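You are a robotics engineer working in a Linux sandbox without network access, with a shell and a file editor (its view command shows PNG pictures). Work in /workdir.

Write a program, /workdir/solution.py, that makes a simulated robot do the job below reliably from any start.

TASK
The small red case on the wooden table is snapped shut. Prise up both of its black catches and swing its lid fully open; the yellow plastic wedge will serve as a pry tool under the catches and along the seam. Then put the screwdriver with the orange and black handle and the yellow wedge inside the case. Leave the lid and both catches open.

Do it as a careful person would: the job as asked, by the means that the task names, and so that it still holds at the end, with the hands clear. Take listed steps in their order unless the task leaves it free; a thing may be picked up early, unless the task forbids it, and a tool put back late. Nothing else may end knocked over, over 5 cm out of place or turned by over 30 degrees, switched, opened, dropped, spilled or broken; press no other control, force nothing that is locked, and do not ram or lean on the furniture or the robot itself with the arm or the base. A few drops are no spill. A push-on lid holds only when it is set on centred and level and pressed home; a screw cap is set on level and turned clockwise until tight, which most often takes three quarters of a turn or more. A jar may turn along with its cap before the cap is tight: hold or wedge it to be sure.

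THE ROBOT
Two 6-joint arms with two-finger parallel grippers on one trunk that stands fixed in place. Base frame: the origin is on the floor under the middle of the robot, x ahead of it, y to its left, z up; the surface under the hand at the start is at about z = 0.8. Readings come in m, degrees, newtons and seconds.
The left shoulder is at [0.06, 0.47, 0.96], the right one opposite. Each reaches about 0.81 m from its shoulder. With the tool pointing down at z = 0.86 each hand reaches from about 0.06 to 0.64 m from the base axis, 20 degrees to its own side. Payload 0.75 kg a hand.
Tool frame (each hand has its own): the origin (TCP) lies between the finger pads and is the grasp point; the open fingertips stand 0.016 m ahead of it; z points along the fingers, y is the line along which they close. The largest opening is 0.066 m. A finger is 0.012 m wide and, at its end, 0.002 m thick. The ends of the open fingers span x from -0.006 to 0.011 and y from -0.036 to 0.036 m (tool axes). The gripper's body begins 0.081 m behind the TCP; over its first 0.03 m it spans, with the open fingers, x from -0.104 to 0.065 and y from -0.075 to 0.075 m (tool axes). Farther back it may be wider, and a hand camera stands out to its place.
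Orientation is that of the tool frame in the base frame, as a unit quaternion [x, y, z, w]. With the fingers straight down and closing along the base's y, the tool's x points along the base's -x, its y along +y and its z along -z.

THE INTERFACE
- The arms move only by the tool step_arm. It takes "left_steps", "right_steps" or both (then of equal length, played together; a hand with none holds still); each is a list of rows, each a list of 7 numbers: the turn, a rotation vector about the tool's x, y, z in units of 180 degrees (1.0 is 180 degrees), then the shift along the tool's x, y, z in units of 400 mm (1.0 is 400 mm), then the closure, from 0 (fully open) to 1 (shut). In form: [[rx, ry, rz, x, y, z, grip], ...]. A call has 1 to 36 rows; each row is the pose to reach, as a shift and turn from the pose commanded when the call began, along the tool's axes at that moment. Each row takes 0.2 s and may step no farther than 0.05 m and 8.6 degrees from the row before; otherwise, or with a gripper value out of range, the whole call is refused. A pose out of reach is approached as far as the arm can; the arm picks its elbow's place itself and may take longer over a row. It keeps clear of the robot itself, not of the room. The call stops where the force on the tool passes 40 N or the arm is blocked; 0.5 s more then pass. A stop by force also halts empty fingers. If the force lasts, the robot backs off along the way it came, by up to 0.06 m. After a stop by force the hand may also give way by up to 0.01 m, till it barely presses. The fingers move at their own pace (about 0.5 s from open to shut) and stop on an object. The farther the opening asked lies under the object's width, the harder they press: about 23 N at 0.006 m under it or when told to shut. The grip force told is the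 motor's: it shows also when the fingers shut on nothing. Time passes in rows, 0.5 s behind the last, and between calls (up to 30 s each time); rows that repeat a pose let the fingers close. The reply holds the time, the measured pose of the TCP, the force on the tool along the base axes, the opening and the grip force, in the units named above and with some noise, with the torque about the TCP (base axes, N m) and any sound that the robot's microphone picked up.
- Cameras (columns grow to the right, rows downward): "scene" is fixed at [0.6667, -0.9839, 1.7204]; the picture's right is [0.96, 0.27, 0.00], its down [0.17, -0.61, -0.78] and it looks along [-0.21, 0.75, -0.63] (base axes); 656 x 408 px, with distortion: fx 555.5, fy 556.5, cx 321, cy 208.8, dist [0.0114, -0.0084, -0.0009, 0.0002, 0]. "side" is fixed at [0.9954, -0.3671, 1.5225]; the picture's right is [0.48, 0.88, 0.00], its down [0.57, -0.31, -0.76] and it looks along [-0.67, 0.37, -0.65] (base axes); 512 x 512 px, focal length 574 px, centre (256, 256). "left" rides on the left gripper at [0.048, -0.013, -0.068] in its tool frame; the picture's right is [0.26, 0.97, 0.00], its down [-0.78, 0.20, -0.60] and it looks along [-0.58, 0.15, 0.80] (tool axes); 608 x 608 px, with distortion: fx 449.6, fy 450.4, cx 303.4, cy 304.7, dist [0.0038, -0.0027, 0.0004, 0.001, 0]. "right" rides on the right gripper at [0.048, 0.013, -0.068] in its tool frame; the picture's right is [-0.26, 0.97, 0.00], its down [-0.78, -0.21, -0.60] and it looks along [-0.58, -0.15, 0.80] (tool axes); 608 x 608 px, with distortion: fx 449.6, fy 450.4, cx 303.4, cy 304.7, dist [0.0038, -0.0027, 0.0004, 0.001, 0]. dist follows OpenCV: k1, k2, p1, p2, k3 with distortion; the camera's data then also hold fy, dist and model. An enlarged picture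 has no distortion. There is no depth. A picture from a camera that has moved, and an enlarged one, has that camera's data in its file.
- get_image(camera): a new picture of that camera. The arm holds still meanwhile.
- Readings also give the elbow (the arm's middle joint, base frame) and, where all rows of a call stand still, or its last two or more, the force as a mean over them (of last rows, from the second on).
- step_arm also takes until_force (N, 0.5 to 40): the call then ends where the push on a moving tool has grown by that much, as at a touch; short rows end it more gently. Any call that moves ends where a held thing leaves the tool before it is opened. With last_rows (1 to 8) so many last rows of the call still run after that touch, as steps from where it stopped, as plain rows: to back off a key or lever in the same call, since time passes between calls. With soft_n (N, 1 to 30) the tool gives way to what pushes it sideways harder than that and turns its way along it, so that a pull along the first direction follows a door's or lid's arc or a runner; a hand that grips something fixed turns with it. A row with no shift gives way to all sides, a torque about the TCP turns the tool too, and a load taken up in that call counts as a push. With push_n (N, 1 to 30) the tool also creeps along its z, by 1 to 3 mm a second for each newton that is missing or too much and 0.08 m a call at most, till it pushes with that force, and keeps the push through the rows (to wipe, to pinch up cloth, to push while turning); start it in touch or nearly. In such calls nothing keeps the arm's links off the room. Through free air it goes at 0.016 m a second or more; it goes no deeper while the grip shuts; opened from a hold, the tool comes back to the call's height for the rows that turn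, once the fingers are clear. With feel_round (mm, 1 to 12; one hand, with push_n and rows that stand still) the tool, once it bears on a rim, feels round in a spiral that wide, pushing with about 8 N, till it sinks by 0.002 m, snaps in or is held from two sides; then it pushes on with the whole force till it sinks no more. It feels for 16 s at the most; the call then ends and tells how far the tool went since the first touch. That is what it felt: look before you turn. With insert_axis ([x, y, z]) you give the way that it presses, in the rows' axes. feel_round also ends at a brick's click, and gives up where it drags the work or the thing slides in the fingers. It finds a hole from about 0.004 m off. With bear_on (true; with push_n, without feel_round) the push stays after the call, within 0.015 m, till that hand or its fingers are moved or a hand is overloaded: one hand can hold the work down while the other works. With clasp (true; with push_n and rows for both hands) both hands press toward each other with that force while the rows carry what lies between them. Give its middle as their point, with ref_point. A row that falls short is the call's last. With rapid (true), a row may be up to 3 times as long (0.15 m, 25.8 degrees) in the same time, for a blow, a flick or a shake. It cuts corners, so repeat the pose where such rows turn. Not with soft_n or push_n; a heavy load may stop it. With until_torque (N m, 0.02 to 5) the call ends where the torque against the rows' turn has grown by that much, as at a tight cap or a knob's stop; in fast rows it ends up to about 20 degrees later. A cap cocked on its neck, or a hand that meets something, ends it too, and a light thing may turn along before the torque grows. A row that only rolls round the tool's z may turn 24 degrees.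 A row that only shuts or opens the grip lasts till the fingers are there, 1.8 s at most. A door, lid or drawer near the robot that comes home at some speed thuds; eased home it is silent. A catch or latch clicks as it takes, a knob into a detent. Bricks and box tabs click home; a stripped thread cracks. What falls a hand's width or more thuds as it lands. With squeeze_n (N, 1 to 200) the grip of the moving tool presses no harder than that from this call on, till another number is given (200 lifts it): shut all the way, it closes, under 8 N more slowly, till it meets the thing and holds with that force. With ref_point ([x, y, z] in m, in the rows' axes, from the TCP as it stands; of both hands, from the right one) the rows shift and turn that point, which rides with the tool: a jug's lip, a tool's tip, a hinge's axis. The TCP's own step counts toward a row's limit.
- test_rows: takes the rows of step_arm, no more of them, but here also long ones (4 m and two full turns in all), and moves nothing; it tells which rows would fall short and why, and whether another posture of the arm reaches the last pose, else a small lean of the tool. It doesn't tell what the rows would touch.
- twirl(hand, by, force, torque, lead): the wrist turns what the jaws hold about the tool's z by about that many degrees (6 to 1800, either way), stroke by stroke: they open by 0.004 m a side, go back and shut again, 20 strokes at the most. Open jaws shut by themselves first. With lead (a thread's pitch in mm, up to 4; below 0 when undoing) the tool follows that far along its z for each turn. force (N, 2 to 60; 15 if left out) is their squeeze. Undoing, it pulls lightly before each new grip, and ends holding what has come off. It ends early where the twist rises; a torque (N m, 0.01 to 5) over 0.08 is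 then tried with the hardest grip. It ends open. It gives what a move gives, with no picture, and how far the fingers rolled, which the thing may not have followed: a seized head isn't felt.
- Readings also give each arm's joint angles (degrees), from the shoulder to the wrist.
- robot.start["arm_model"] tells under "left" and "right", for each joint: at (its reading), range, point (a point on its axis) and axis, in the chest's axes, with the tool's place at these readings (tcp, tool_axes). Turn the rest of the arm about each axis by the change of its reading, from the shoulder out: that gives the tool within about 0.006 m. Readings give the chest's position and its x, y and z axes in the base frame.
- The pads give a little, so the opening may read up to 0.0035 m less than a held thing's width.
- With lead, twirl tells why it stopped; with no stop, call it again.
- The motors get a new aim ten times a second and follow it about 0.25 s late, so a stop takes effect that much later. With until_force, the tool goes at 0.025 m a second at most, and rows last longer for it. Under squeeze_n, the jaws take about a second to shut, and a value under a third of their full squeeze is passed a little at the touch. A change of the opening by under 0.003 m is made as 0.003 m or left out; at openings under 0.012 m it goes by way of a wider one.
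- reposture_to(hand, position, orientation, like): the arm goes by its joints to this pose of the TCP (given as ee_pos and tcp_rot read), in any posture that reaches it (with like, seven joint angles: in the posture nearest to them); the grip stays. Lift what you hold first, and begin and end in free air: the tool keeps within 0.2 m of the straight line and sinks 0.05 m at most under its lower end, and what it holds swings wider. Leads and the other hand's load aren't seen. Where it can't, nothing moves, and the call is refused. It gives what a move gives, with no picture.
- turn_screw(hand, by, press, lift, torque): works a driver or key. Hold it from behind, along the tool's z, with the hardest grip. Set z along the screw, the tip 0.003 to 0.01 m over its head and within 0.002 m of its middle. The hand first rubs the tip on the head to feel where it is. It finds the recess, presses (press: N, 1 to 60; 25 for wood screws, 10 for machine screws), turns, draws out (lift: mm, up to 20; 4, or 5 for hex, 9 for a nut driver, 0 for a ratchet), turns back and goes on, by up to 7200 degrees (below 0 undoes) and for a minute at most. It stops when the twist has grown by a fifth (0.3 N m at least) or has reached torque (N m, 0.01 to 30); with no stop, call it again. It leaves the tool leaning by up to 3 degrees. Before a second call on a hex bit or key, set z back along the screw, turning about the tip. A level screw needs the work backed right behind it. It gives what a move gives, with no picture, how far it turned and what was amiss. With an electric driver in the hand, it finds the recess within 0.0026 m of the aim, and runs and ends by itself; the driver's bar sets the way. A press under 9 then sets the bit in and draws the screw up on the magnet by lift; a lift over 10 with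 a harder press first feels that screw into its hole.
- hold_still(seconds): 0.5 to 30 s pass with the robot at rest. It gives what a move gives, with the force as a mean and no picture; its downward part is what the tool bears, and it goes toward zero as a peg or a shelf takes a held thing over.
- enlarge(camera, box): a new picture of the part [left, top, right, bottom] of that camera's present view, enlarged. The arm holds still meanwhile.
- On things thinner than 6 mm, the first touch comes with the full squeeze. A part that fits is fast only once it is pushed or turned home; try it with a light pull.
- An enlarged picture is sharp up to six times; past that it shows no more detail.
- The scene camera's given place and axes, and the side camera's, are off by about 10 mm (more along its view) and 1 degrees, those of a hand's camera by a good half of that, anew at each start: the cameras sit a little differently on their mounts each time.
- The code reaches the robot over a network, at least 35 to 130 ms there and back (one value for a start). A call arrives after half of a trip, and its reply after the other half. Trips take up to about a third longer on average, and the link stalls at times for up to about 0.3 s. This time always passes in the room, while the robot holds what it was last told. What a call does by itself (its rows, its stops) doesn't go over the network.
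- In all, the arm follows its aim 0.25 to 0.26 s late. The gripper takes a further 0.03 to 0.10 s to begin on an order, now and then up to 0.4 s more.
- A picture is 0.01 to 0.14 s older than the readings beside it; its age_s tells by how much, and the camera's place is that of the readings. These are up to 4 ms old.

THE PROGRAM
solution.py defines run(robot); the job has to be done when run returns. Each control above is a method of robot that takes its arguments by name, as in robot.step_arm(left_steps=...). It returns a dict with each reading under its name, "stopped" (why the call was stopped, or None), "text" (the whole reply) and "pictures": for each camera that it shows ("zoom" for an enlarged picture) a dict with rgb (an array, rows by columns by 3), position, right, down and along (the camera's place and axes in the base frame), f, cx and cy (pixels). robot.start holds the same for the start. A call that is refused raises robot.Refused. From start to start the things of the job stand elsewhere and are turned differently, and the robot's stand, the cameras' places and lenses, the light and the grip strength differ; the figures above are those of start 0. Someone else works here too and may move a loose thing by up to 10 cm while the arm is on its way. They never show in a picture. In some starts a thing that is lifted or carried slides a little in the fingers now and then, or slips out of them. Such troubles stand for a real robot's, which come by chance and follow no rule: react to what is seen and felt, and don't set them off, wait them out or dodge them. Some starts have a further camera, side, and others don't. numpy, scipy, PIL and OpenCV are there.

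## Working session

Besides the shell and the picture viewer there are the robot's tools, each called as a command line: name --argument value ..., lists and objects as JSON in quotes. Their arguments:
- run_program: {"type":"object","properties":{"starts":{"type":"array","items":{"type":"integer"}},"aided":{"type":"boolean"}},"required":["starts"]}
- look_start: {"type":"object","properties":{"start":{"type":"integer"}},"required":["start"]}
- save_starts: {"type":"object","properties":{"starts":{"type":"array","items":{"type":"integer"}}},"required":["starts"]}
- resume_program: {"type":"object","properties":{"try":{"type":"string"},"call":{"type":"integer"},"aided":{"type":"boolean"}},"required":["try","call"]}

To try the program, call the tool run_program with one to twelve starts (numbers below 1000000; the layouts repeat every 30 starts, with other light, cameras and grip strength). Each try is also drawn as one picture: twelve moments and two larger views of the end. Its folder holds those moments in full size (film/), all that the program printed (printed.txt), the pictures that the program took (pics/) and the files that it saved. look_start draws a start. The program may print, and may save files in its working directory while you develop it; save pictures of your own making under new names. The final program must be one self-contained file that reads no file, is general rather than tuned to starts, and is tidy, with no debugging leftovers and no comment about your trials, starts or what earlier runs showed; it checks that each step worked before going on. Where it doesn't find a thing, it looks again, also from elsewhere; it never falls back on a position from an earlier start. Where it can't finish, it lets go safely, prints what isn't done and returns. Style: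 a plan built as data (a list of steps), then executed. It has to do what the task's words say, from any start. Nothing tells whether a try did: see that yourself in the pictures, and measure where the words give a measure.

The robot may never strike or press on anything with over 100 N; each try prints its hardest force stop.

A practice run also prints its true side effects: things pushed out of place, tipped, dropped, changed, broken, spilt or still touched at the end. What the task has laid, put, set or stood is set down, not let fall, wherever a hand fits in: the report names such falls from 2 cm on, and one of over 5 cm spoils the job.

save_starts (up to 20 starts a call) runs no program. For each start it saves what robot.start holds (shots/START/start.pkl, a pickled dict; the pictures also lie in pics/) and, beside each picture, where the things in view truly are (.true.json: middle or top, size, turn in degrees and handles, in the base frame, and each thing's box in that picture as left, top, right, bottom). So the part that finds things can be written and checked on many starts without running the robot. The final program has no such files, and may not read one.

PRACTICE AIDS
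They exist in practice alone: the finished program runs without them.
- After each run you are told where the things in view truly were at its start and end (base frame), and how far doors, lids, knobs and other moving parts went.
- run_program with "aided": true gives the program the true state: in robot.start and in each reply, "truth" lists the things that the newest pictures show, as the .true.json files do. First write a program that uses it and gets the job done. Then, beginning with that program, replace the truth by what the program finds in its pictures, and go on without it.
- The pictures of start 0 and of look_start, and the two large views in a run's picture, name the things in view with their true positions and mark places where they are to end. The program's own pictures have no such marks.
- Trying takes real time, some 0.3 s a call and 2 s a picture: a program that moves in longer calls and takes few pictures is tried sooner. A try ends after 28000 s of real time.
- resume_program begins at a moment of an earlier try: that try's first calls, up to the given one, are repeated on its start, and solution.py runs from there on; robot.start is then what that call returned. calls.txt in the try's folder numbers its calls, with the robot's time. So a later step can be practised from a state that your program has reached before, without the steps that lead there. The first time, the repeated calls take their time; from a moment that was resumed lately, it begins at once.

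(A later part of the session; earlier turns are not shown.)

```bash
cd /workdir && wc -l src/*.py && cat src/p1_geom.py src/p2_arm.py
```

```text
  111 src/p1_geom.py
  217 src/p2_arm.py
  148 src/p3_shapes.py
  213 src/p4_vision.py
  164 src/p5_world.py
  353 src/p6_hands.py
  349 src/p7_job.py
 1555 total
"""Prises the red case open with the wedge and lays the screwdriver and the wedge inside.

Lengths are in metres and angles in degrees. Poses are 4x4 matrices. Both arms are first
calibrated on the case with their own cameras, so that "world" poses are true ones and not
what the motors read.
"""
from collections import namedtuple
from contextlib import suppress
from copy import copy
from itertools import product

import cv2
import numpy as np
from numpy.linalg import inv, norm
from scipy.spatial import ConvexHull
from scipy.spatial.transform import Rotation

X, Y, Z = np.eye(3)
TABLE = 0.8


class Trouble(Exception):
    """A step did not work."""


# ---------------------------------------------------------------- geometry

def sin(degrees):
    return np.sin(np.radians(degrees))


def cos(degrees):
    return np.cos(np.radians(degrees))


def wrap(degrees):
    return (degrees + 180) % 360 - 180


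def unit(v):
    return v / (norm(v, axis=-1, keepdims=True) + 1e-12)


def shift(x=0.0, y=0.0, z=0.0):
    pose = np.eye(4)
    pose[:3, 3] = x, y, z
    return pose


def frame(rotation, position=(0, 0, 0)):
    pose = shift(*position)
    pose[:3, :3] = rotation
    return pose


def turn(axis, degrees, about=np.zeros(3)):
    """The motion that turns about an axis through a point."""
    rotation = cv2.Rodrigues(np.asarray(axis, float) * np.radians(degrees))[0]
    return frame(rotation, about - rotation @ about)


def from_vector(v):
    """A pose from a rotation vector (radians) and a shift."""
    return frame(cv2.Rodrigues(np.asarray(v[:3], float))[0], v[3:])


def to_vector(pose):
    return np.r_[Rotation.from_matrix(pose[:3, :3]).as_rotvec(), pose[:3, 3]]


def apply(pose, points):
    return np.asarray(points, float) @ pose[:3, :3].T + pose[:3, 3]


def gap(a, b):
    """Distance and angle between two poses."""
    v = to_vector(inv(a) @ b)
    return norm(v[3:]), np.degrees(norm(v[:3]))


def between(a, b, step):
    """Poses on the straight way from a to b, without a."""
    distance, angle = gap(a, b)
    count = int(max(distance / step, angle / min(7.5, 400 * step))) + 1
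    v = to_vector(inv(a) @ b)
    return [a @ from_vector(v * (i + 1) / count) for i in range(count)]


def angle_about(axis, a, b):
    """The turn about the axis that takes direction a to direction b."""
    return np.degrees(np.arctan2(axis @ np.cross(a, b), a @ b - (a @ axis) * (b @ axis)))


def heading(v):
    return np.degrees(np.arctan2(v[1], v[0]))


def on_table(x, y, yaw):
    return shift(x, y, TABLE) @ turn(Z, yaw)


def place_of(pose):
    return np.r_[pose[:2, 3], heading(pose[:3, 0])]


def leaning(position, yaw=0.0, lean=0.0, towards=0.0):
    """A tool pose with fingers down and its -x along yaw, then tipped to point towards a heading."""
    down = turn(Z, yaw) @ turn(Y, 180)
    return shift(*position) @ turn([sin(towards), -cos(towards), 0], lean) @ down


# ---------------------------------------------------------------- arms

class Chain:
    """Forward and inverse kinematics of one arm, whose last three axes meet in the wrist."""

    def __init__(self, start, side):
        model = start["arm_model"][side]
        chest = frame(np.transpose(start["chest axes"]), start["chest position"])
        used = [i for i, (low, high) in enumerate(model["range"]) if high > low]
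        self.limits = np.array(model["range"])[used]
        self.axes = unit(np.array(model["axis"])[used] @ chest[:3, :3].T)
        self.points = apply(chest, np.array(model["point"])[used])
        axes = Rotation.from_matrix(np.transpose(model["tool_axes"])).as_matrix()
        self.tool = chest @ frame(axes, model["tcp"])
        self.tool, self.axes, self.points = self.place(-np.array(model["at"])[used])
        self.shoulder, self.elbow, self.wrist = self.points[[1, 2, 4]]
        self.wrist_in_tool = apply(inv(self.tool), self.wrist)

    def place(self, q):
        """The tool's pose, and the joints' axes and places, at these joint angles."""
        motion, axes, points = np.eye(4), [], []
        for axis, point, angle in zip(self.axes, self.points, q):
            axes.append(motion[:3, :3] @ axis)
            points.append(apply(motion, point))
            motion = motion @ turn(axis, angle, point)
        return motion @ self.tool, np.array(axes), np.array(points)

    def pose(self, q):
        return self.place(q)[0]

    def torques(self, q, force, point):
        _, axes, points = self.place(q)
        return np.cross(axes, point - points) @ force

    def joints(self, pose):
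        """The joint angles for a pose, elbow up; the arm is stretched where it is too far."""
        a = self.axes
        upper, fore = self.elbow - self.shoulder, self.wrist - self.elbow
        reach = apply(pose, self.wrist_in_tool) - self.shoulder
        q0 = angle_about(a[0], np.cross(a[1], Z), reach)
        bend = (reach @ reach - upper @ upper - fore @ fore) / (2 * norm(upper) * norm(fore))
        q2 = np.degrees(np.arccos(np.clip(bend, -1, 1))) - angle_about(a[2], upper, fore)
        q1 = angle_about(a[1], upper + apply(turn(a[2], q2), fore), apply(turn(a[0], -q0), reach))
        rest = inv(turn(a[0], q0) @ turn(a[1], q1) @ turn(a[2], q2))[:3, :3]
        rest = rest @ pose[:3, :3] @ self.tool[:3, :3].T
        last = rest @ a[5]
        q4 = np.degrees(np.arccos(np.clip(last @ a[3], -1, 1)))
        q3 = angle_about(a[3], apply(turn(a[4], q4), a[5]), last)
        q5 = angle_about(a[5], a[4], (turn(a[3], q3) @ turn(a[4], q4))[:3, :3].T @ rest @ a[4])
        return np.array([q0, q1, q2, q3, q4, q5])

    def margin(self, q):
        """How many degrees these joint angles keep from limits and singular postures."""
        low = np.maximum(self.limits[:, 0] + 2, [-180, -180, 24, -180, 10, -180])
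        return min((q - low).min(), (self.limits[:, 1] - 2 - q).min())


class Arm:
    """Moves one hand to true poses, making up for the offsets, give and friction of its joints."""

    STIFFNESS = np.array([2.8, 2.5, 4.5, 1.0, 1.7, 0.4])    # N m of friction per degree of lag
    FIRMER = np.array([1.0, 1.55, 1.55, 1.2, 1.2, 1.0])     # how much stiffer against a load

    def __init__(self, robot, side, both):
        self.robot, self.side, self.both = robot, side, both
        self.chain = Chain(robot.start, side)
        self.offsets = np.zeros(6)                          # true less read joint angles
        self.friction = np.array([[0.3, 2.0, 1.5, 0.12, 0.4, 0.07],         # while a joint rises
                                  [-0.3, -3.2, -2.0, -0.12, -0.4, -0.07]])  # and while it falls
        self.closure = 0.0
        self.read(robot.start)
        self.start_over()

    def read(self, reply):
        def reading(name):
            return reply.get(f"{self.side}_{name}")

        pose = frame(Rotation.from_quat(reading("tcp_rot")).as_matrix(), reading("ee_pos"))
        self.q = self.chain.joints(pose)
        steady = None if reply.get("stopped") else reading("mean force")
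        self.force = np.array(steady or reading("wrist_force"))
        self.opening = reading("opening")
        _, axes, points = self.chain.place(self.q)
        self.effort = -np.cross(axes, points[4] - points) @ self.force - axes @ reading("moment")

    def start_over(self):
        self.aim = self.chain.pose(self.likely_aim())

    def sag(self, q):
        """How far the joints give under the part of the arm's weight that is not made up for."""
        pose, axes, points = self.chain.place(q)
        torques = np.cross(axes, apply(pose, -0.1 * Z) - points) @ (-3.5 * Z)
        torques[1] += np.cross(axes[1], points[2] - points[1]) @ (-4.0 * Z)
        return torques / self.STIFFNESS

    def aim_for(self, q, drag, push=None):
        """What to command so as to be at q, against friction and with a force at a point of the tool."""
        if push is not None:
            drag = drag + self.chain.torques(q, push[0], apply(self.chain.pose(q), push[1])) / self.FIRMER
        return q - self.sag(q) + drag / self.STIFFNESS

    def likely_aim(self):
        return self.aim_for(self.q, self.effort)

    @property
    def pose(self):
        return self.chain.pose(self.q + self.offsets)

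    def joints(self, pose):
        return self.chain.joints(pose) - self.offsets

    def margin(self, *poses):
        return min(self.chain.margin(self.joints(pose)) for pose in poses)

    def bearing(self, point):
        return heading(point - self.chain.shoulder)

    def balls(self, pose, opening):
        """Balls (x, y, z, radius) that hold the hand and the arm; the fingers come first."""
        fingers = [(x, side * (opening / 2 + y), z, radius)
                   for x, y, z, radius in FINGER_BALLS for side in (1, -1)]
        _, _, points = self.chain.place(self.chain.joints(pose))
        links = np.r_[np.linspace(points[4], points[2], 7)[1:], np.linspace(points[2], points[1], 6)[1:]]
        return np.r_[moved(np.array(fingers + HAND_BALLS), pose), np.c_[links, np.full(len(links), 0.04)]]

    def command(self, aims, rest=2):
        """Plays commanded joint angles as rows. A stop resets the commanded poses of both arms."""
        poses = []
        for q in aims:
            last, pose = poses[-1] if poses else self.aim, self.chain.pose(q)
            distance, angle = gap(last, pose)
            poses += [pose] if distance < 0.049 and angle < 8.4 else between(last, pose, 0.045)
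        poses += [poses[-1] if poses else self.aim] * rest
        for first in range(0, len(poses), 36):
            part = poses[first:first + 36]
            rows = [to_vector(inv(self.aim) @ pose) / np.repeat([np.pi, 0.4], 3) for pose in part]
            rows = [row.tolist() + [float(self.closure)] for row in rows]
            try:
                reply = self.robot.step_arm(**{f"{self.side}_steps": rows})
            except self.robot.Refused as refusal:
                raise Trouble(refusal) from refusal
            self.aim = part[-1]
            for arm in self.both.values():
                arm.read(reply)
                if reply["stopped"]:
                    arm.start_over()
            if reply["stopped"]:
                raise Trouble(reply["stopped"])
            if any("out of reach" in key for key in reply):
                self.start_over()
                if gap(self.aim, part[-1])[0] > 0.008:
                    raise Trouble(f"the {self.side} hand fell short")

    def follow(self, path, push=None, rest=2, free=False):
        """Goes through joint angles, each commanded ahead by the friction of its direction.

        A move that ends in free air also teaches the friction and where the command really lies.
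        """
        last = ([self.q] + path)[-2]
        if np.abs(path[-1] - last).max() > 1.5:
            path = path[:-1] + [last + part * (path[-1] - last) for part in (0.6, 0.9, 1)]
        rising, falling = self.friction
        drag = (self.chain.joints(self.aim) - self.q + self.sag(self.q)) * self.STIFFNESS
        drag, aims, origin = np.clip(drag, falling, rising), [], self.q
        for last, q in zip([origin] + path, path):
            drag += (np.where(q > last, rising, falling) - drag) * np.minimum(1, np.abs(q - last) / 0.15)
            aims.append(self.aim_for(q, drag, push))
        self.command(aims, rest)
        if free and gap(self.pose, self.chain.pose(q + self.offsets))[0] > 0.012:
            self.start_over()
        elif free and self.q[2] > 50:
            self.aim = self.chain.pose((aims[-1] + self.likely_aim()) / 2)
            taught = np.isclose(drag, self.friction, rtol=0.02) & (np.abs(self.q - origin) > 1)
            self.friction += 0.3 * taught * np.clip(self.effort - self.friction, 0.4 * falling, 0.4 * rising)

    def line(self, *poses, step=0.02, **options):
        """Goes straight from pose to pose."""
        way = [self.pose]
        for pose in poses:
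            way += between(way[-1], pose, step)
        path = [self.joints(pose) for pose in way[1:]]
        if min(self.chain.margin(q) for q in path) < min(-6, self.chain.margin(self.q) - 1):
            raise Trouble(f"the {self.side} hand cannot reach that far")
        self.follow(path, **options)

    def joint_path(self, poses):
        """A way through poses by the joints, which takes the wrist the right way round."""
        path = [self.q]
        for goal in map(self.joints, poses):
            count = int(max(np.abs(goal - path[-1]) / [4, 4, 6, 7, 7, 7])) + 1
            path += list(np.linspace(path[-1], goal, count + 1)[1:])
        return path[1:]

    def press(self, pose, force, point, sliding=False):
        """Presses at a pose with a force that acts at a point of the tool.

        Where the hand is to slide on with the force, part of the joints' friction is added.
        """
        q, ahead = self.joints(pose), self.joints(shift(*0.001 * unit(force)) @ pose)
        drag = sliding * np.where(ahead > q, *self.friction) * np.clip((34 - norm(force)) / 27, 0, 1)
        aim = self.aim_for(q, drag, (force, point))
        self.command(np.linspace(self.chain.joints(self.aim), aim, 4)[1:])

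    def settle(self, pose):
        """Goes straight to a pose in free air, and once more if it ends up off."""
        self.line(pose, step=0.012, free=True)
        if gap(self.pose, pose)[0] > 0.003:
            self.line(pose, free=True)

    def grips(self, thing):
        return 0.6 * thing.width < self.opening < thing.width + 0.005

    def open_to(self, width):
        self.closure = float(np.clip(1 - width / WIDEST, 0, 1))
        self.command([], rest=2)
```

```bash
cd /workdir && cat src/p6_hands.py
```

```text
# ---------------------------------------------------------------- moving, finding, taking, laying down

# How bent the elbow should stay: a straighter arm is less exact, and its friction reads as a large force.
# With each of the ever smaller demands goes how much room a laid thing should have.
BENT = 50
ELBOWS = {BENT: 0.005, 38: 0.003, 27: 0.002}
# Where a loaded hand waits, in the case's frame: low over the table.
WAITING = {"left": (0, 0.2, 0.11), "right": (0, -0.42, 0.1)}

Find = namedtuple("Find", "share thing pose")               # how well a thing fits the pictures, and where


class Hands:
    """Finds, takes, carries and lays down things, each with the hand on its side."""

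    def __init__(self, robot):
        self.world = World(robot)
        self.arms, self.held = self.world.arms, self.world.held
        self.left, self.right = self.arms["left"], self.arms["right"]
        self.grasped = {}                                   # hand: its thing's pose in it when taken
        self.came_from = {}                                 # name: where the thing was first taken

    def balls(self, arm, pose, opening=None):
        balls = arm.balls(pose, opening or arm.opening)
        if arm.side not in self.held:
            return balls
        thing, held = self.held[arm.side]
        return np.r_[balls, moved(thing.balls, pose @ held)]

    def room(self, arm, pose):
        """How far the arm and its load would keep from the scene and the other arm."""
        other, balls = self.left if arm is self.right else self.right, self.balls(arm, pose)
        return min(room_from(balls, self.world.scenery()), room_between(balls, self.balls(other, other.pose)))

    def travel(self, arm, goal):
        """Goes to a pose in free air, by way of higher or nearer places where something is in the way."""
        ends, best = [arm.pose, goal], (-np.inf, None)
        enough = min(0.035, *(self.room(arm, pose) - 0.004 for pose in ends))
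        detours = sorted(product((0, 0.05, 0.1, 0.16, 0.24), (0, 0.08, 0.16)), key=sum)
        for elbow, (up, back) in product((min(BENT, arm.q[2], arm.joints(goal)[2]) - 3, 0), detours):
            stops = [shift(*up * Z - back * turn(Z, arm.bearing(pose[:3, 3]))[:3, 0]) @ pose for pose in ends]
            path = arm.joint_path(stops * bool(up or back) + [goal])
            reachable = min(map(arm.chain.margin, path)) > min(-3, arm.chain.margin(arm.q) - 3)
            if reachable and min(q[2] for q in path) > elbow:
                room = min(self.room(arm, arm.chain.pose(q + arm.offsets)) for q in path)
                best = max(best, (room, path), key=lambda way: way[0])
                if room > enough:
                    break
        if best[0] < min(enough, 0.005):
            raise Trouble(f"the {arm.side} arm finds no free way")
        arm.follow(best[1], free=True)

    def park(self, *arms):
        for arm in arms:
            low, high = apply(self.world.case, WAITING[arm.side]), arm.chain.shoulder + [0.3, 0, 0.13]
            q = arm.joints(leaning(low if arm.side in self.held else high))
            pose = arm.chain.pose(np.r_[q[:5], np.clip(arm.q[5], -150, 150)] + arm.offsets)
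            if gap(arm.pose, pose)[0] > 0.03:
                self.travel(arm, pose)

    def look_at(self, arm, target, yaw, lean, towards, distance, at=(0, -0.15)):
        """A picture with the target at a place in it, from as near that pose as reach and room allow."""
        for elbow, pull, twist in product((BENT + 3, 0), np.linspace(0, 1.6, 17), (0, 14, -14)):
            pose = leaning((0, 0, 0), yaw + twist, lean + 15 * pull, towards)
            spot = apply(pose @ self.world.mount(arm.side), distance * unit(np.r_[at, 1]))
            inward = 0.06 * pull * unit((arm.chain.shoulder - target) * [1, 1, 0])
            pose = shift(*(target - spot + inward)) @ pose
            for raised in (shift(z=up) @ pose for up in (0, 0.04, 0.08)):
                if arm.joints(raised)[2] > elbow and arm.margin(raised) > 3 and self.room(arm, raised) > 0.03:
                    self.travel(arm, raised)
                    return self.world.look(arm.side)
        return None

    def spot(self, thing, views):
        """The best match for a thing in the views, as x, y and yaw, if there is a fair one."""
        world, height = self.world, middle_of(thing)[2]
        dark = [part for part in case_parts(world.case, world.angles) if part[0].colour == GREY]
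        views = [view.without(dark) for view in views]
        score, place = search(views, thing.body, lambda at: world.ground(at) + height, range(0, 360, 12))
        return place if score > 0.28 else None

    def resting(self, thing, place):
        """The pose of a thing that lies level at x, y and yaw."""
        return shift(z=self.world.ground(apply(on_table(*place), thing.grip))) @ on_table(*place)

    def fit(self, thing, views, pose, askew=False):
        """Fits a lying thing to views, from a first pose on."""
        def lying(x):
            tilt = turn(Y, x[4], thing.grip) @ turn(X, x[5], thing.grip) if askew else np.eye(4)
            return shift(x[0], x[1], x[3] if askew else 0) @ turn(Z, x[2], apply(pose, thing.grip)) @ pose @ tilt

        for view in views if thing is SCREWDRIVER else ():
            view.clear[view.glare()] = 0
        spread = [0.02, 0.02, 15] + [0.015, 15, 15] * askew
        fit = align(views, lambda x: placed(thing.solids, lying(x)), np.zeros(len(spread)), spread,
                    self.world.scenery(thing.name), (26, 18, 14, 9, 6, 4))
        return Find(fit.share * min(1, fit.found / 25), thing, lying(fit.x))

    def guesses(self, thing):
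        """Where a thing may be: where it last lay, or what the fixed cameras and then the hand's show."""
        arm, world = self.arms[thing.side], self.world
        if thing.name in world.lying:
            yield place_of(world.lying.pop(thing.name)[1])
        yield self.spot(thing, [world.look(camera) for camera in world.fixed])
        for x, y in ((0.35, 0.22), (0.55, 0.22), (0.3, 0.0), (0.5, 0.0), (0.35, 0.42), (0.55, 0.42)):
            target = np.array([x, y * np.sign(arm.chain.shoulder[1]), TABLE])
            view = self.look_at(arm, target, arm.bearing(target) + 160, 25, arm.bearing(target), 0.36)
            yield view and self.spot(thing, [view])

    def fit_askew(self, thing, sightings):
        """Fits a thing that may lean on something to two views, each with the thing's place in it."""
        views, places = zip(*sightings)
        eyes = np.array([view.pose[:3, 3] for view in views])
        rays = np.array([apply(self.resting(thing, place), middle_of(thing)) for place in places]) - eyes
        lengths = np.linalg.lstsq(np.c_[rays[0], -rays[1]], eyes[1] - eyes[0], rcond=None)[0]
        middle, fits = (eyes + lengths[:, None] * rays).mean(axis=0), []
        for posture, flip, pitch in product(POSTURES[thing.name], (0, 180), (0, 25, -25)):
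            pose = shift(*middle) @ turn(Z, places[0][2] + flip) @ turn(Y, pitch) @ shift(*-middle_of(posture))
            fits.append(self.fit(posture, views, pose, askew=True))
        return max(fits, key=lambda fit: fit.share)

    def inspect(self, thing, place):
        """Looks at a place from close by, along its yaw, and if in doubt from the other end as well."""
        arm, sightings, best = self.arms[thing.side], [], Find(0, thing, None)
        for least in (90, -90):
            target, yaw = apply(self.resting(thing, place), middle_of(thing)), least + (place[2] - least) % 180
            view = self.look_at(arm, target, yaw, 5, arm.bearing(target), 0.26)
            if view is None:
                continue
            tried, place = [place], self.spot(thing, [view])
            if place is not None:
                sightings.append((view, place))
                tried += [place, np.r_[apply(on_table(*place), 2 * middle_of(thing))[:2], place[2] + 180]]
            fits = [self.fit(posture, [view], self.resting(thing, guess))
                    for posture, guess in product(POSTURES[thing.name], tried)]
            best = max(best, *fits, key=lambda fit: fit.share)
            if place is None or best.share > thing.plain + 0.35:
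                return best
        askew = self.fit_askew(thing, sightings) if len(sightings) == 2 else best
        return askew if askew.share > best.share + 0.1 else best

    def find(self, thing):
        """Finds how and where a thing lies; a find counts once it has been seen from close by."""
        for place in self.guesses(thing):
            if place is not None:
                share, posture, pose = self.inspect(thing, place)
                if share > 0.6:
                    self.world.lying[thing.name] = posture, pose
                    return posture, pose
        raise Trouble(f"the {thing.name} is not to be found")

    def fits_in(self, thing, pose, elbow, opening=None):
        """Whether the hand can come down to a pose at a lying thing, by default with fingers wider than it."""
        arm = self.arms[thing.side]
        poses = shift(z=0.008) @ pose, shift(z=0.08) @ pose
        if any(q[2] < elbow or arm.chain.margin(q) < 3 for q in map(arm.joints, poses)):
            return False
        scenery = self.world.scenery(thing.name)
        return min(room_from(arm.balls(p, opening or thing.width + 0.014), scenery) for p in poses) > 0.003

    def holds(self, thing, lying, elbow):
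        """The tool's poses at a thing, the most upright first, each with the thing's pose in the tool.

        Where the wrist does not turn far enough, the closing fingers are left to turn the thing.
        """
        leans = product((0, 10, -10, 20, -20, 30, -30), np.array([0, 0.5, -0.5, 1, -1]) * thing.roll,
                        (0, 180), (0, 11, -11) if thing is WEDGE else (0,))
        for pitch, roll, flip, twist in sorted(leans, key=lambda v: np.abs(v) @ [1, 20 / thing.roll, 0, 0.5]):
            hold = shift(*thing.grip) @ turn(X, roll) @ turn(Y, pitch) @ leaning((0, 0, 0), flip)
            hold = hold @ shift(z=thing.depth - FINGERTIP)
            hold = hold @ shift(z=min(0, fingertips(hold, thing.width + 0.012)[:, 2].min() - 0.0005))
            taking = turn(Z, twist, thing.grip) @ hold
            if self.fits_in(thing, lying @ taking, elbow):
                yield taking, inv(hold)

    def layings(self, thing, held, spots, elbow):
        """Poses of the tool in the case's frame that lay a held thing on one of the spots.

        A wedge on its edge is leant over so far that it comes to lie flat. As long as it has
        the choice, a hand keeps to its own side and leaves the other side to the other hand.
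        """
        leans = product(*(((0,), (0, 15, -15, 30, -30)) if thing is SCREWDRIVER else
                          ((0, 8, -8, 16, -16), (0, 10, -10, 20, -20) if thing is WEDGE else (35, -35))))
        shoulder = apply(inv(self.world.case), self.arms[thing.side].chain.shoulder)
        spots = [(room, spot) for room, spot in spots
                 if room > ELBOWS[elbow] and (elbow < BENT or apply(spot, thing.grip)[1] * shoulder[1] > 0)]
        options = [(norm(lean) / 8000 - min(room, 0.012) + norm(spot[:3, 3] - shoulder) / 80, spot, lean)
                   for lean, (room, spot) in product(leans, spots)]
        for _, spot, (pitch, roll) in sorted(options, key=lambda option: option[0]):
            lying = spot @ turn(X, roll, thing.grip) @ turn(Y, pitch, thing.grip)
            points = [apply(lying, solid.corners) for solid in thing.solids]
            lowest = np.vstack(points + [fingertips(lying @ inv(held), thing.width)])[:, 2].min()
            pose = shift(z=spot[2, 3] - lowest) @ lying @ inv(held)
            if self.fits_in(thing, self.world.case @ pose, elbow):
                yield pose

    def choose_hold(self, thing, lying, spots):
        for elbow in [BENT] if spots is None else ELBOWS:
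            for hold, held in self.holds(thing, lying, elbow):
                if spots is None:
                    if thing is WEDGE and gap(held, turn(Y, 180))[1] < 6:
                        return hold, held
                elif next(self.layings(thing, held, spots, elbow), None) is not None:
                    return hold, held
        return None, None

    def take(self, thing, spots=None):
        """Finds a thing and takes it up, if that can be done upright or so as to lay it on one of the spots."""
        arm, world = self.arms[thing.side], self.world
        thing, lying = self.find(thing)
        hold, held = self.choose_hold(thing, lying, spots)
        if hold is None:
            return False
        arm.closure = 1 - (thing.width + 0.016) / WIDEST
        self.travel(arm, shift(z=0.09) @ lying @ hold)
        for height in (0.045, 0.016):
            arm.settle(shift(z=height) @ lying @ hold)
            share, _, seen = self.fit(thing, [world.look(arm.side)], lying)
            if share < thing.plain or gap(seen, lying)[0] > 0.012:
                raise Trouble(f"the {thing.name} is not where it was")
            lying = seen if height > 0.03 else lying
        arm.line(shift(z=-0.002) @ lying @ hold, step=0.005)
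        arm.open_to(0)
        if not arm.grips(thing):
            raise Trouble(f"the fingers did not close on the {thing.name}")
        self.came_from.setdefault(thing.name, self.resting(thing, place_of(lying)))
        self.grasped[arm.side] = held
        self.held[arm.side] = world.lying.pop(thing.name)[0], held
        arm.line(shift(z=0.03) @ lying @ hold, step=0.008)
        try:
            self.check_hold(arm)
        except Trouble:
            if arm.grips(thing):
                self.release(arm, lying @ hold)
            raise
        arm.line(shift(z=0.09) @ lying @ hold)
        return True

    def drag(self, thing):
        """Draws a thing some way towards open ground, with the fingertips on it; returns whether it could."""
        arm, world = self.arms[thing.side], self.world
        thing, lying = world.lying[thing.name]
        top = apply(lying, thing.grip) + thing.grip[2] * Z
        at, shoulder = apply(inv(world.case), [top, arm.chain.shoulder]) * [1, 1, 0]
        away = unit(at - np.clip(at, -HALF_CASE, HALF_CASE)) + 0.5 * unit(shoulder - at)
        way = 0.04 * world.case[:3, :3] @ unit(0.05 * unit(shoulder) - at if world.ground(top) else away)
        for elbow, lean, towards, yaw in product(ELBOWS, (0, 20, 35, 50), range(0, 360, 45), range(0, 360, 90)):
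            pose = leaning(top, heading(lying[:3, 0]) + yaw, lean, towards) @ shift(z=-FINGERTIP)
            if all(self.fits_in(thing, p, elbow, 0.012) for p in (pose, shift(*way) @ pose)):
                arm.open_to(0.012)
                self.travel(arm, shift(z=0.08) @ pose)
                arm.settle(shift(z=0.015) @ pose)
                arm.line(pose, shift(*way) @ pose, step=0.005, push=(-4 * Z, FINGERTIP * Z))
                arm.line(shift(z=0.07) @ arm.pose, free=True)
                world.lying[thing.name] = thing, shift(*way) @ lying
                return True
        return False

    def check_hold(self, arm):
        """Sees how a thing sits in the fingers; returns how far its ends are from where they were."""
        world, (thing, before) = self.world, self.held[arm.side]
        view = world.look(arm.side, hide_held=False)
        if not arm.grips(thing):
            raise Trouble(f"the {thing.name} is not in the fingers")
        tool = view.pose @ inv(world.mount(arm.side))
        if thing is SCREWDRIVER:
            view.clear[view.glare()] = 0
        else:
            butt = [corner for corner in thing.solids[0].corners if corner[0] < -0.07]
            view.colour[view.glare() & view.cover([apply(tool @ before, butt)], 20)] = YELLOW

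        def slid(x):
            return self.grasped[arm.side] @ shift(*x[:3]) @ turn(Y, x[3], thing.grip) @ turn(Z, x[4], thing.grip)

        fit = align([view], lambda x: placed(thing.body, tool @ slid(x)), np.zeros(5),
                    [0.008, 0.001, 0.003 if thing is not SCREWDRIVER else 0.0015, 12, 1], world.scenery(),
                    (40, 30, 24, 16, 9, 6, 4))
        if fit.share < thing.plain:
            raise Trouble(f"the {thing.name} sits badly in the fingers")
        self.held[arm.side] = thing, slid(fit.x)
        ends = thing.balls[[0, -1], :3]
        return norm(apply(slid(fit.x), ends) - apply(before, ends), axis=1).max()

    def sunk(self, arm):
        """Sees how far the held thing has slid towards the fingers' ends since it was taken."""
        self.check_hold(arm)
        thing, held = self.held[arm.side]
        return (apply(held, thing.grip) - apply(self.grasped[arm.side], thing.grip))[2]

    def free_spots(self, thing, views, corners, height):
        """Pairs of room and pose, in the case's frame, for a thing between two corners.

        The ground has to be bare in the views, if any are given.
        """
        cell, shoulder = 0.003, apply(inv(self.world.case), self.arms[thing.side].chain.shoulder)
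        xs, ys = (np.arange(low, high, cell) for low, high in zip(*corners))
        grid = np.stack(np.meshgrid(xs, ys, [height]), axis=-1)[:, :, 0]
        bare, covered = np.full(grid.shape[:2], not views), np.full(grid.shape[:2], False)
        for view in views:
            pixels = view.pixels(apply(self.world.case, grid))
            colour, clear = View.sample(view.colour, pixels)[..., :2], View.sample(view.clear, pixels) > 0.99
            usual = np.median(np.r_[colour[clear & (norm(colour, axis=2) > 0.05)], [WOOD[:2]]], axis=0)
            same = norm(colour - usual, axis=2) < 0.45 * norm(usual)
            bare, covered = bare | (clear & same), covered | (clear & ~same)
        room = cv2.distanceTransform(np.pad(bare & ~covered, 1).astype(np.uint8), cv2.DIST_L2, 5) * cell
        fingers = [(thing.grip[0], way * (thing.width / 2 + 0.005), 0, 0.006) for way in (1, -1)]
        quarters = [part.reshape(-1, 3) for half in np.array_split(grid, 2) for part in np.array_split(half, 2, 1)]
        spots = []
        for places, yaw in product(quarters, range(0, 360, 10)):
            lying = turn(Z, yaw) @ shift(x=-thing.grip[0])
            balls = moved(np.r_[thing.balls, fingers], lying)
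            cells = (places[:, None, :2] + balls[:, :2] - corners[0]) / cell + 1
            spare = (View.sample(room, cells) - balls[:, 3]).min(axis=1)
            best = (np.minimum(spare, 0.012) - norm(places - shoulder, axis=1) / 200).argmax()
            if spare[best] > 0:
                spots.append((spare[best], shift(*places[best]) @ lying))
        return spots

    def choose_laying(self, arm, spots):
        thing, held = self.held[arm.side]
        for elbow in ELBOWS:
            for pose in self.layings(thing, held, spots, elbow):
                return pose
        raise Trouble(f"there is no place for the {thing.name}")

    def lay(self, arm, spots):
        """Lays the held thing on the best of the spots that the hand gets to."""
        for _ in range(3):
            pose = self.choose_laying(arm, spots)
            self.travel(arm, shift(z=0.07) @ self.world.case @ pose)
            self.world.check_case()
            if self.check_hold(arm) < 0.006:
                break
        self.release(arm, self.world.case @ pose)

    def release(self, arm, pose):
        """Comes down to a pose where the held thing bears on the ground, and lets go."""
        arm.settle(shift(z=0.015) @ pose)
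        arm.line(shift(z=-0.002) @ pose, step=0.005)
        thing, held = self.held.pop(arm.side)
        self.world.lying[thing.name] = thing, arm.pose @ held
        arm.open_to(thing.width + 0.012)
        arm.line(shift(z=0.025) @ arm.pose, step=0.008)
        arm.line(shift(z=0.06) @ arm.pose, free=True)

    def put_back(self, arm):
        """Lays the held thing where it came from, however it sits in the fingers."""
        thing = self.held[arm.side][0]
        spot = inv(self.world.case) @ self.came_from[thing.name]
        spots = [(0.01, spot @ turn(Z, yaw, thing.grip)) for yaw in (0, 15, -15, 180)]
        pose = self.world.case @ self.choose_laying(arm, spots)
        self.travel(arm, shift(z=0.07) @ pose)
        self.release(arm, pose)
```

```bash
cd /workdir && cat src/p7_job.py
```

```text
# ---------------------------------------------------------------- the job

# Views for calibration: the tool's yaw, lean and its heading (both from the arm's bearing), distance.
CALIBRATION_VIEWS = [(-140, 45, 15, 0.28), (-70, 15, -35, 0.25), (0, -10, 0, 0.30),
                     (65, 25, 45, 0.30), (115, 35, -25, 0.24), (150, 55, 0, 0.30)]
INSIDE = np.array([[-0.088, -0.119], [0.09, 0.12]])         # corners in the case's frame
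BESIDE = {"left": np.array([[-0.18, 0.15], [0.14, 0.3]]), "right": np.array([[-0.17, -0.24], [0.04, -0.14]])}
SWEPT = [block((-160, -94), (-100, 100), (0, 75), GREY), block((-190, -94), (-40, 20), (0, 75), GREY)]


class Job(Hands):
    """The steps of the job. Each checks its own outcome, and can be done again after a Trouble."""

    def __init__(self, robot):
        super().__init__(robot)
        self.inside = []                                    # free spots in the case
        self.aside = {}                                     # hand that is setting a thing aside: free spots

    def survey(self):
        self.world.find_case(self.world.slots)

    def calibrate(self, side):
        """Learns an arm's errors from views of the case; they count if the case stood still meanwhile."""
        arm, world, found = self.arms[side], self.world, 0
        self.park(self.left if side == "right" else self.right)
        before = world.state, world.doubt.copy()
        for yaw, lean, towards, distance in CALIBRATION_VIEWS:
            target = apply(world.case, [0, 0, 0.05])
            bearing = arm.bearing(target)
            view = self.look_at(arm, target, bearing + yaw, lean, bearing + towards, distance)
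            found += view is not None and world.sight_case(view)
        self.park(arm)
        after = world.state, world.doubt
        world.believe(*before)
        world.check_case()
        if found < 4:
            raise Trouble("too few views showed the case")
        world.believe(*after)

    def set_aside(self, thing):
        """Lays a thing on the bare table beside the case, where it is easy to take; returns whether it could."""
        arm, corners = self.arms[thing.side], BESIDE[thing.side]
        if arm.side not in self.held:
            targets = apply(self.world.case, [(x, 0.2 * np.sign(corners[0, 1]), 0) for x in (-0.08, 0.04)])
            views = [self.look_at(arm, target, 180, 25, 0, 0.34, (0, -0.3)) for target in targets]
            self.aside[arm.side] = self.free_spots(thing, [view for view in views if view], corners, 0)
        spots = self.aside[arm.side]
        possible = (arm.side in self.held or self.take(thing, spots)
                    or any(self.drag(thing) and self.take(thing, spots) for _ in range(2)))
        if possible:
            self.lay(arm, spots)
            self.came_from[thing.name] = self.resting(thing, place_of(self.world.lying[thing.name][1]))
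        del self.aside[arm.side]
        return possible

    def have(self, thing, spots=None):
        """Has a thing well in hand, upright or fit for the spots, if need be after setting it aside."""
        arm = self.arms[thing.side]
        if arm.side not in self.aside:
            if arm.side in self.held and self.sunk(arm) > 0.004:
                self.put_back(arm)
            if arm.side in self.held or self.take(thing, spots):
                return True
        return self.set_aside(thing) and self.take(thing, spots)

    def clear_way(self):
        """Moves the screwdriver if it lies where the catches or the wedge will go."""
        def in_the_way():
            balls = moved(SCREWDRIVER.balls, shift(z=0.02) @ self.find(SCREWDRIVER)[1])
            return room_from(balls, placed(SWEPT, self.world.case)) < 0.002

        if "left" in self.aside or in_the_way():
            if not self.set_aside(SCREWDRIVER) or in_the_way():
                raise Trouble("the screwdriver is in the way of the catches")
        self.park(self.left)

    def have_wedge(self):
        if not self.have(WEDGE):
            raise Trouble("the wedge cannot be taken where it lies")

    def check_wedge(self):
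        if self.sunk(self.right) > 0.006:
            raise Trouble("the wedge has slid too far in the fingers")

    def tip_in_case(self):
        return (inv(self.world.case) @ self.right.pose @ self.held["right"][1])[:3, 3]

    # ------------------------------------------------------------ catches

    def prying(self, side, way, angle, back=0.0, up=0.0):
        """The right tool's pose with a corner of the wedge's tip under the hook of a catch at an angle."""
        tilt, roll, yaw = way
        tilt, roll = max(tilt, 15 + 0.375 * angle), roll * (1 - angle / 160)
        place = apply(opened(side, angle), [-0.088 - 0.006 * min(1, angle / 20), 0, 0.068 - angle * 5e-5])
        corner = shift(*place + [back, -0.011 * cos(roll), up]) @ turn(Z, yaw) @ turn(X, roll)
        wedge = corner @ turn(Z, 180) @ turn(Y, tilt) @ shift(y=-0.011)
        return self.world.case @ wedge @ inv(self.held["right"][1])

    def choose_pry(self, side):
        """The wedge's tilt, roll and yaw, as square to the catch as can be, and the left hand's pose."""
        arm = self.right
        ways = sorted(product((25, 30, 35), range(0, 50, 5), (0, 10, 20)),
                      key=lambda way: 2 * way[0] + way[1] + way[2])
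        for elbow, way in product((55, 45, 35, 26), ways):
            poses = [self.prying(side, way, angle) for angle in (0, 20, 50, 80)]
            poses += [self.prying(side, way, 0, 0.012), self.prying(side, way, 0, 0.03, 0.025)]
            if arm.joints(poses[-2])[2] > elbow and arm.margin(*poses[:-1]) > 2:
                hold = self.choose_press(side, np.vstack([self.balls(arm, pose) for pose in poses]))
                if hold is not None:
                    return way, hold
        raise Trouble(f"the {side} catch is out of reach")

    def choose_press(self, side, avoid):
        """A pose of the left hand with both fingertips on the lid, as near the catch's line as can be."""
        arm, scenery = self.left, self.world.scenery()
        options = product(np.linspace(-0.045, 0.075, 7), np.linspace(-0.1, 0.1, 11), (15, 28, 40),
                          range(-140, -20, 20), (0, 180))
        options = sorted(options, key=lambda o: abs(o[1] - CATCH_Y[side]) - 0.2 * o[0] + o[2] / 4000)
        for x, y, lean, towards, flip in options:
            tips = np.array([x, y]) + np.outer([1, -1], [sin(towards), -cos(towards)]) * 0.034
            if (np.abs(tips) > [0.082, 0.114]).any():
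                continue
            pose = leaning((x, y, LID_TOP + 0.003 * sin(lean)), towards + flip, lean, towards)
            pose = self.world.case @ pose @ shift(z=-FINGERTIP)
            q = arm.joints(pose)
            if q[2] > 42 and arm.chain.margin(q) > 2:
                balls = arm.balls(pose, WIDEST)
                if room_between(balls, avoid) > 0.015 and room_from(balls[6:], scenery) > 0.006:
                    return pose
        return None

    def brace(self, hold, pull):
        """Presses the case down, and sideways against the wedge's pull, where the arm is softest."""
        sideways = turn(Z, self.left.bearing(hold[:3, 3]))[:3, 1]
        self.left.press(hold, pull * sideways - 21 * Z, FINGERTIP * Z)

    def snap_catch(self, side, way, hold):
        """Pushes the tip under the hook, harder and harder until the catch gives."""
        arm, tip = self.right, self.held["right"][1][:3, 3]
        along = -apply(turn(Z, self.world.state[2]) @ turn(Y, 5 - way[0]), X)
        arm.line(self.prying(side, way, 0, 0.01, 0.002), self.prying(side, way, 0, 0, 0.002),
                 step=0.004, push=(2 * along, tip))
        start, first = arm.pose, self.tip_in_case()
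        for force in range(6, 33, 3):
            if force > 12:
                self.brace(hold, force / 2 - 2)
            arm.press(start, force * along, tip, sliding=True)
            slid = gap(self.left.pose, hold)[0]
            if slid > 0.012:
                raise Trouble("the case slides")
            if first[0] - self.tip_in_case()[0] > 0.008 + 1.5 * slid:
                return
        raise Trouble(f"the {side} catch does not give")

    def look_at_catch(self, side):
        world = self.world
        self.park(self.right)
        view = self.look_at(self.left, apply(world.case, [-0.125, CATCH_Y[side], 0.04]), -90, 15, -70, 0.26)
        world.check_case(view, but=side)
        world.read_angle([view], side)
        return world.angles[side]

    def open_catch(self, side):
        arm, world = self.right, self.world
        self.have_wedge()
        angle = self.look_at_catch(side)
        if angle > 68:
            return
        self.park(self.left)
        way, hold = self.choose_pry(side)
        ready = self.prying(side, way, 0, 0.03, 0.025)
        self.travel(arm, ready)
        self.left.closure = 0
        self.travel(self.left, shift(0, 0.02, 0.05) @ hold)
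        world.check_case(world.look("right"))
        self.left.settle(shift(z=0.015) @ hold)
        self.left.line(shift(z=-0.002) @ hold, step=0.005)
        hold, way_out = self.left.pose, [ready]
        try:
            self.brace(hold, 4)
            world.check_case(world.look("right"))
            self.check_wedge()
            arm.settle(self.prying(side, way, 0, 0.018, 0.007))
            way_out = [self.prying(side, way, 0, 0.018, 0.007), ready]
            if angle < 10:
                self.snap_catch(side, way, hold)
            arc = [self.prying(side, way, a) for a in np.arange(max(angle - 10, 20), 89, 4)]
            arm.line(*arc, step=0.01, rest=5)
            way_out = [self.prying(side, way, 75, 0.008, 0.012), self.prying(side, way, 70, 0.01, 0.06)]
        finally:
            arm.line(*way_out, free=True)
            self.left.press(hold, -0.1 * Z, FINGERTIP * Z)
            self.left.line(shift(z=0.03) @ hold, shift(0, 0.03, 0.06) @ hold, free=True)
        if self.look_at_catch(side) <= 68:
            raise Trouble(f"the {side} catch is not open")

    # ------------------------------------------------------------ lid

    def lifting(self, way, angle, back=0.0, up=0.0):
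        """The right tool's pose with a corner of the wedge's tip under the lip of the lid at an angle.

        As the lid comes upright, the wedge's underside takes over and pushes the lid's rim,
        along which it may then slide towards the right arm.
        """
        pitch, yaw = min(15 + 1.5 * angle, way[0]), way[1] * min(1, angle / 80)
        along = -0.025 - way[2] * np.clip((angle - 75) / 25, 0, 1)
        slant = angle + np.degrees(np.arctan2(sin(pitch), cos(pitch) * cos(yaw)))
        aside = 0.0108 * np.tan(np.radians(np.clip(slant - 90, 0, 65)))
        place = apply(opened("lid", angle), [-0.092 - aside - back, along, 0.052 + up])
        wedge = shift(*place) @ turn(Z, yaw) @ turn(Y, -pitch) @ shift(y=0.011)
        return self.world.case @ wedge @ inv(self.held["right"][1])

    def choose_lift(self):
        """The wedge's last pitch, yaw and slide: as square to the lid as the arm's reach allows."""
        turns = sorted(product((55, 62, 70), (10, 20, 30, 40)), key=sum)
        for elbow, slide, (pitch, yaw) in product(ELBOWS, (0, 0.06), turns):
            way = pitch, yaw, slide
            poses = [self.lifting(way, angle) for angle in (0, 30, 60, 75, 90, 106)]
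            if min(self.right.joints(pose)[2] for pose in poses) > elbow and self.right.margin(*poses) > 2:
                return way
        raise Trouble("the lid is out of reach")

    def look_at_lid(self):
        world = self.world
        self.park(self.right)
        views = [world.look(camera) for camera in world.fixed]
        views.append(self.look_at(self.left, apply(world.case, [-0.02, 0, 0.08]), -90, 15, -70, 0.33))
        views = [view for view in views if view]
        with suppress(Trouble):
            world.read_angle(views, "lid")
        world.check_case(*views)
        world.read_angle(views, "lid")
        return world.angles["lid"]

    def swing(self, way, angle):
        """Follows the lid's arc bit by bit, but no farther once the case goes along."""
        world, start = self.world, self.world.case
        for angles in np.array_split(np.linspace(angle, 106, 36), 6):
            self.right.line(*[self.lifting(way, a) for a in angles], step=0.012)
            world.angles["lid"] = min(angles[-1], WIDE_OPEN["lid"])
            world.doubt_case(0.003, 0.7)
            for camera in world.fixed:
                world.sight_case(world.look(camera))
            if gap(start, world.case)[0] > 0.02:
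                return

    def open_lid(self):
        arm, world = self.right, self.world
        self.have_wedge()
        angle = self.look_at_lid()
        if angle > 98:
            return
        angle *= angle > 5
        self.park(self.left)
        way = self.choose_lift()
        self.travel(arm, shift(z=0.05) @ self.lifting(way, angle, 0.03, -0.008))
        self.check_wedge()
        world.check_case()
        arm.line(self.lifting(way, angle, 0.03, -0.008), free=True)
        arm.settle(self.lifting(way, angle, 0.016, -0.008))
        arm.line(self.lifting(way, angle, 0, -0.008), step=0.004)
        self.swing(way, angle)
        arm.line(shift(-0.08, -0.03, 0.01) @ arm.pose, free=True)
        world.doubt_case(0.005, 1)
        if self.look_at_lid() <= 98:
            raise Trouble("the lid is not open")

    # ------------------------------------------------------------ putting away

    def look_inside(self):
        self.park(self.right)
        target = apply(self.world.case, [0, 0, FLOOR])
        views = [self.look_at(self.left, target, yaw, lean, towards, 0.28)
                 for yaw, lean, towards in ((180, 35, 0), (150, 40, -30))]
        self.world.check_case(*views)
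        return [view for view in views if view]

    def is_inside(self, thing):
        balls = moved(thing.balls, inv(self.world.case) @ self.find(thing)[1])
        return (balls[:, :2] > INSIDE[0]).all() and (balls[:, :2] < INSIDE[1]).all()

    def put_inside(self, thing):
        arm = self.arms[thing.side]
        if "left" not in self.held:
            on_the_bits = self.free_spots(thing, [], INSIDE, FLOOR + 0.007)     # the last resort
            self.inside = self.free_spots(thing, self.look_inside(), INSIDE, FLOOR)
            self.inside += [(0.0021, spot) for room, spot in on_the_bits if room > 0.005]
        self.park(self.left if arm is self.right else self.right)
        if self.have(thing, self.inside):
            self.lay(arm, self.inside)
        if not self.is_inside(thing):
            raise Trouble(f"the {thing.name} is not inside")
        self.park(arm)

    # ------------------------------------------------------------ trouble

    def back_off(self):
        """Lets go of what is not properly held, and lifts both hands clear."""
        for side, arm in self.arms.items():
            if side in self.held and not arm.grips(self.held[side][0]):
                del self.held[side]
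            if side not in self.held:
                arm.open_to(min(WIDEST, max(0.04, arm.opening + 0.008)))
            if self.room(arm, arm.pose) < 0.03:
                arm.line(shift(z=0.06) @ arm.pose @ shift(z=-0.02), free=True)
        self.park(*self.arms.values())

    def let_go(self):
        """Lays down whatever is held, and leaves both hands clear."""
        with suppress(Trouble):
            self.back_off()
        for arm in [self.arms[side] for side in self.held]:
            with suppress(Trouble):
                self.put_back(arm)
                self.park(arm)

    def attempt(self, name, step, *arguments):
        """Does a step, if need be again and now and then with a fresh grasp; returns whether it worked."""
        for recovery in [None] + [self.back_off, self.back_off, self.let_go] * 2 + [self.back_off] * 2:
            try:
                if recovery:
                    recovery()
                step(self, *arguments)
                return True
            except Trouble as trouble:
                print(f"Could not {name}: {trouble}")
        return False


PLAN = [("find the case", Job.survey),
        ("calibrate the left arm", Job.calibrate, "left"),
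        ("calibrate the right arm", Job.calibrate, "right"),
        ("clear the way of the catches", Job.clear_way),
        ("take the wedge", Job.have_wedge),
        ("prise up the right catch", Job.open_catch, "right"),
        ("prise up the left catch", Job.open_catch, "left"),
        ("swing the lid open", Job.open_lid),
        ("put the screwdriver inside", Job.put_inside, SCREWDRIVER),
        ("put the wedge inside", Job.put_inside, WEDGE)]


def run(robot):
    job = Job(robot)
    for done, step in enumerate(PLAN):
        if not job.attempt(*step):
            job.let_go()
            print("Not done:", ", ".join(name for name, *_ in PLAN[done:]))
            return
    print("The case is open, with the screwdriver and the wedge inside.")
```

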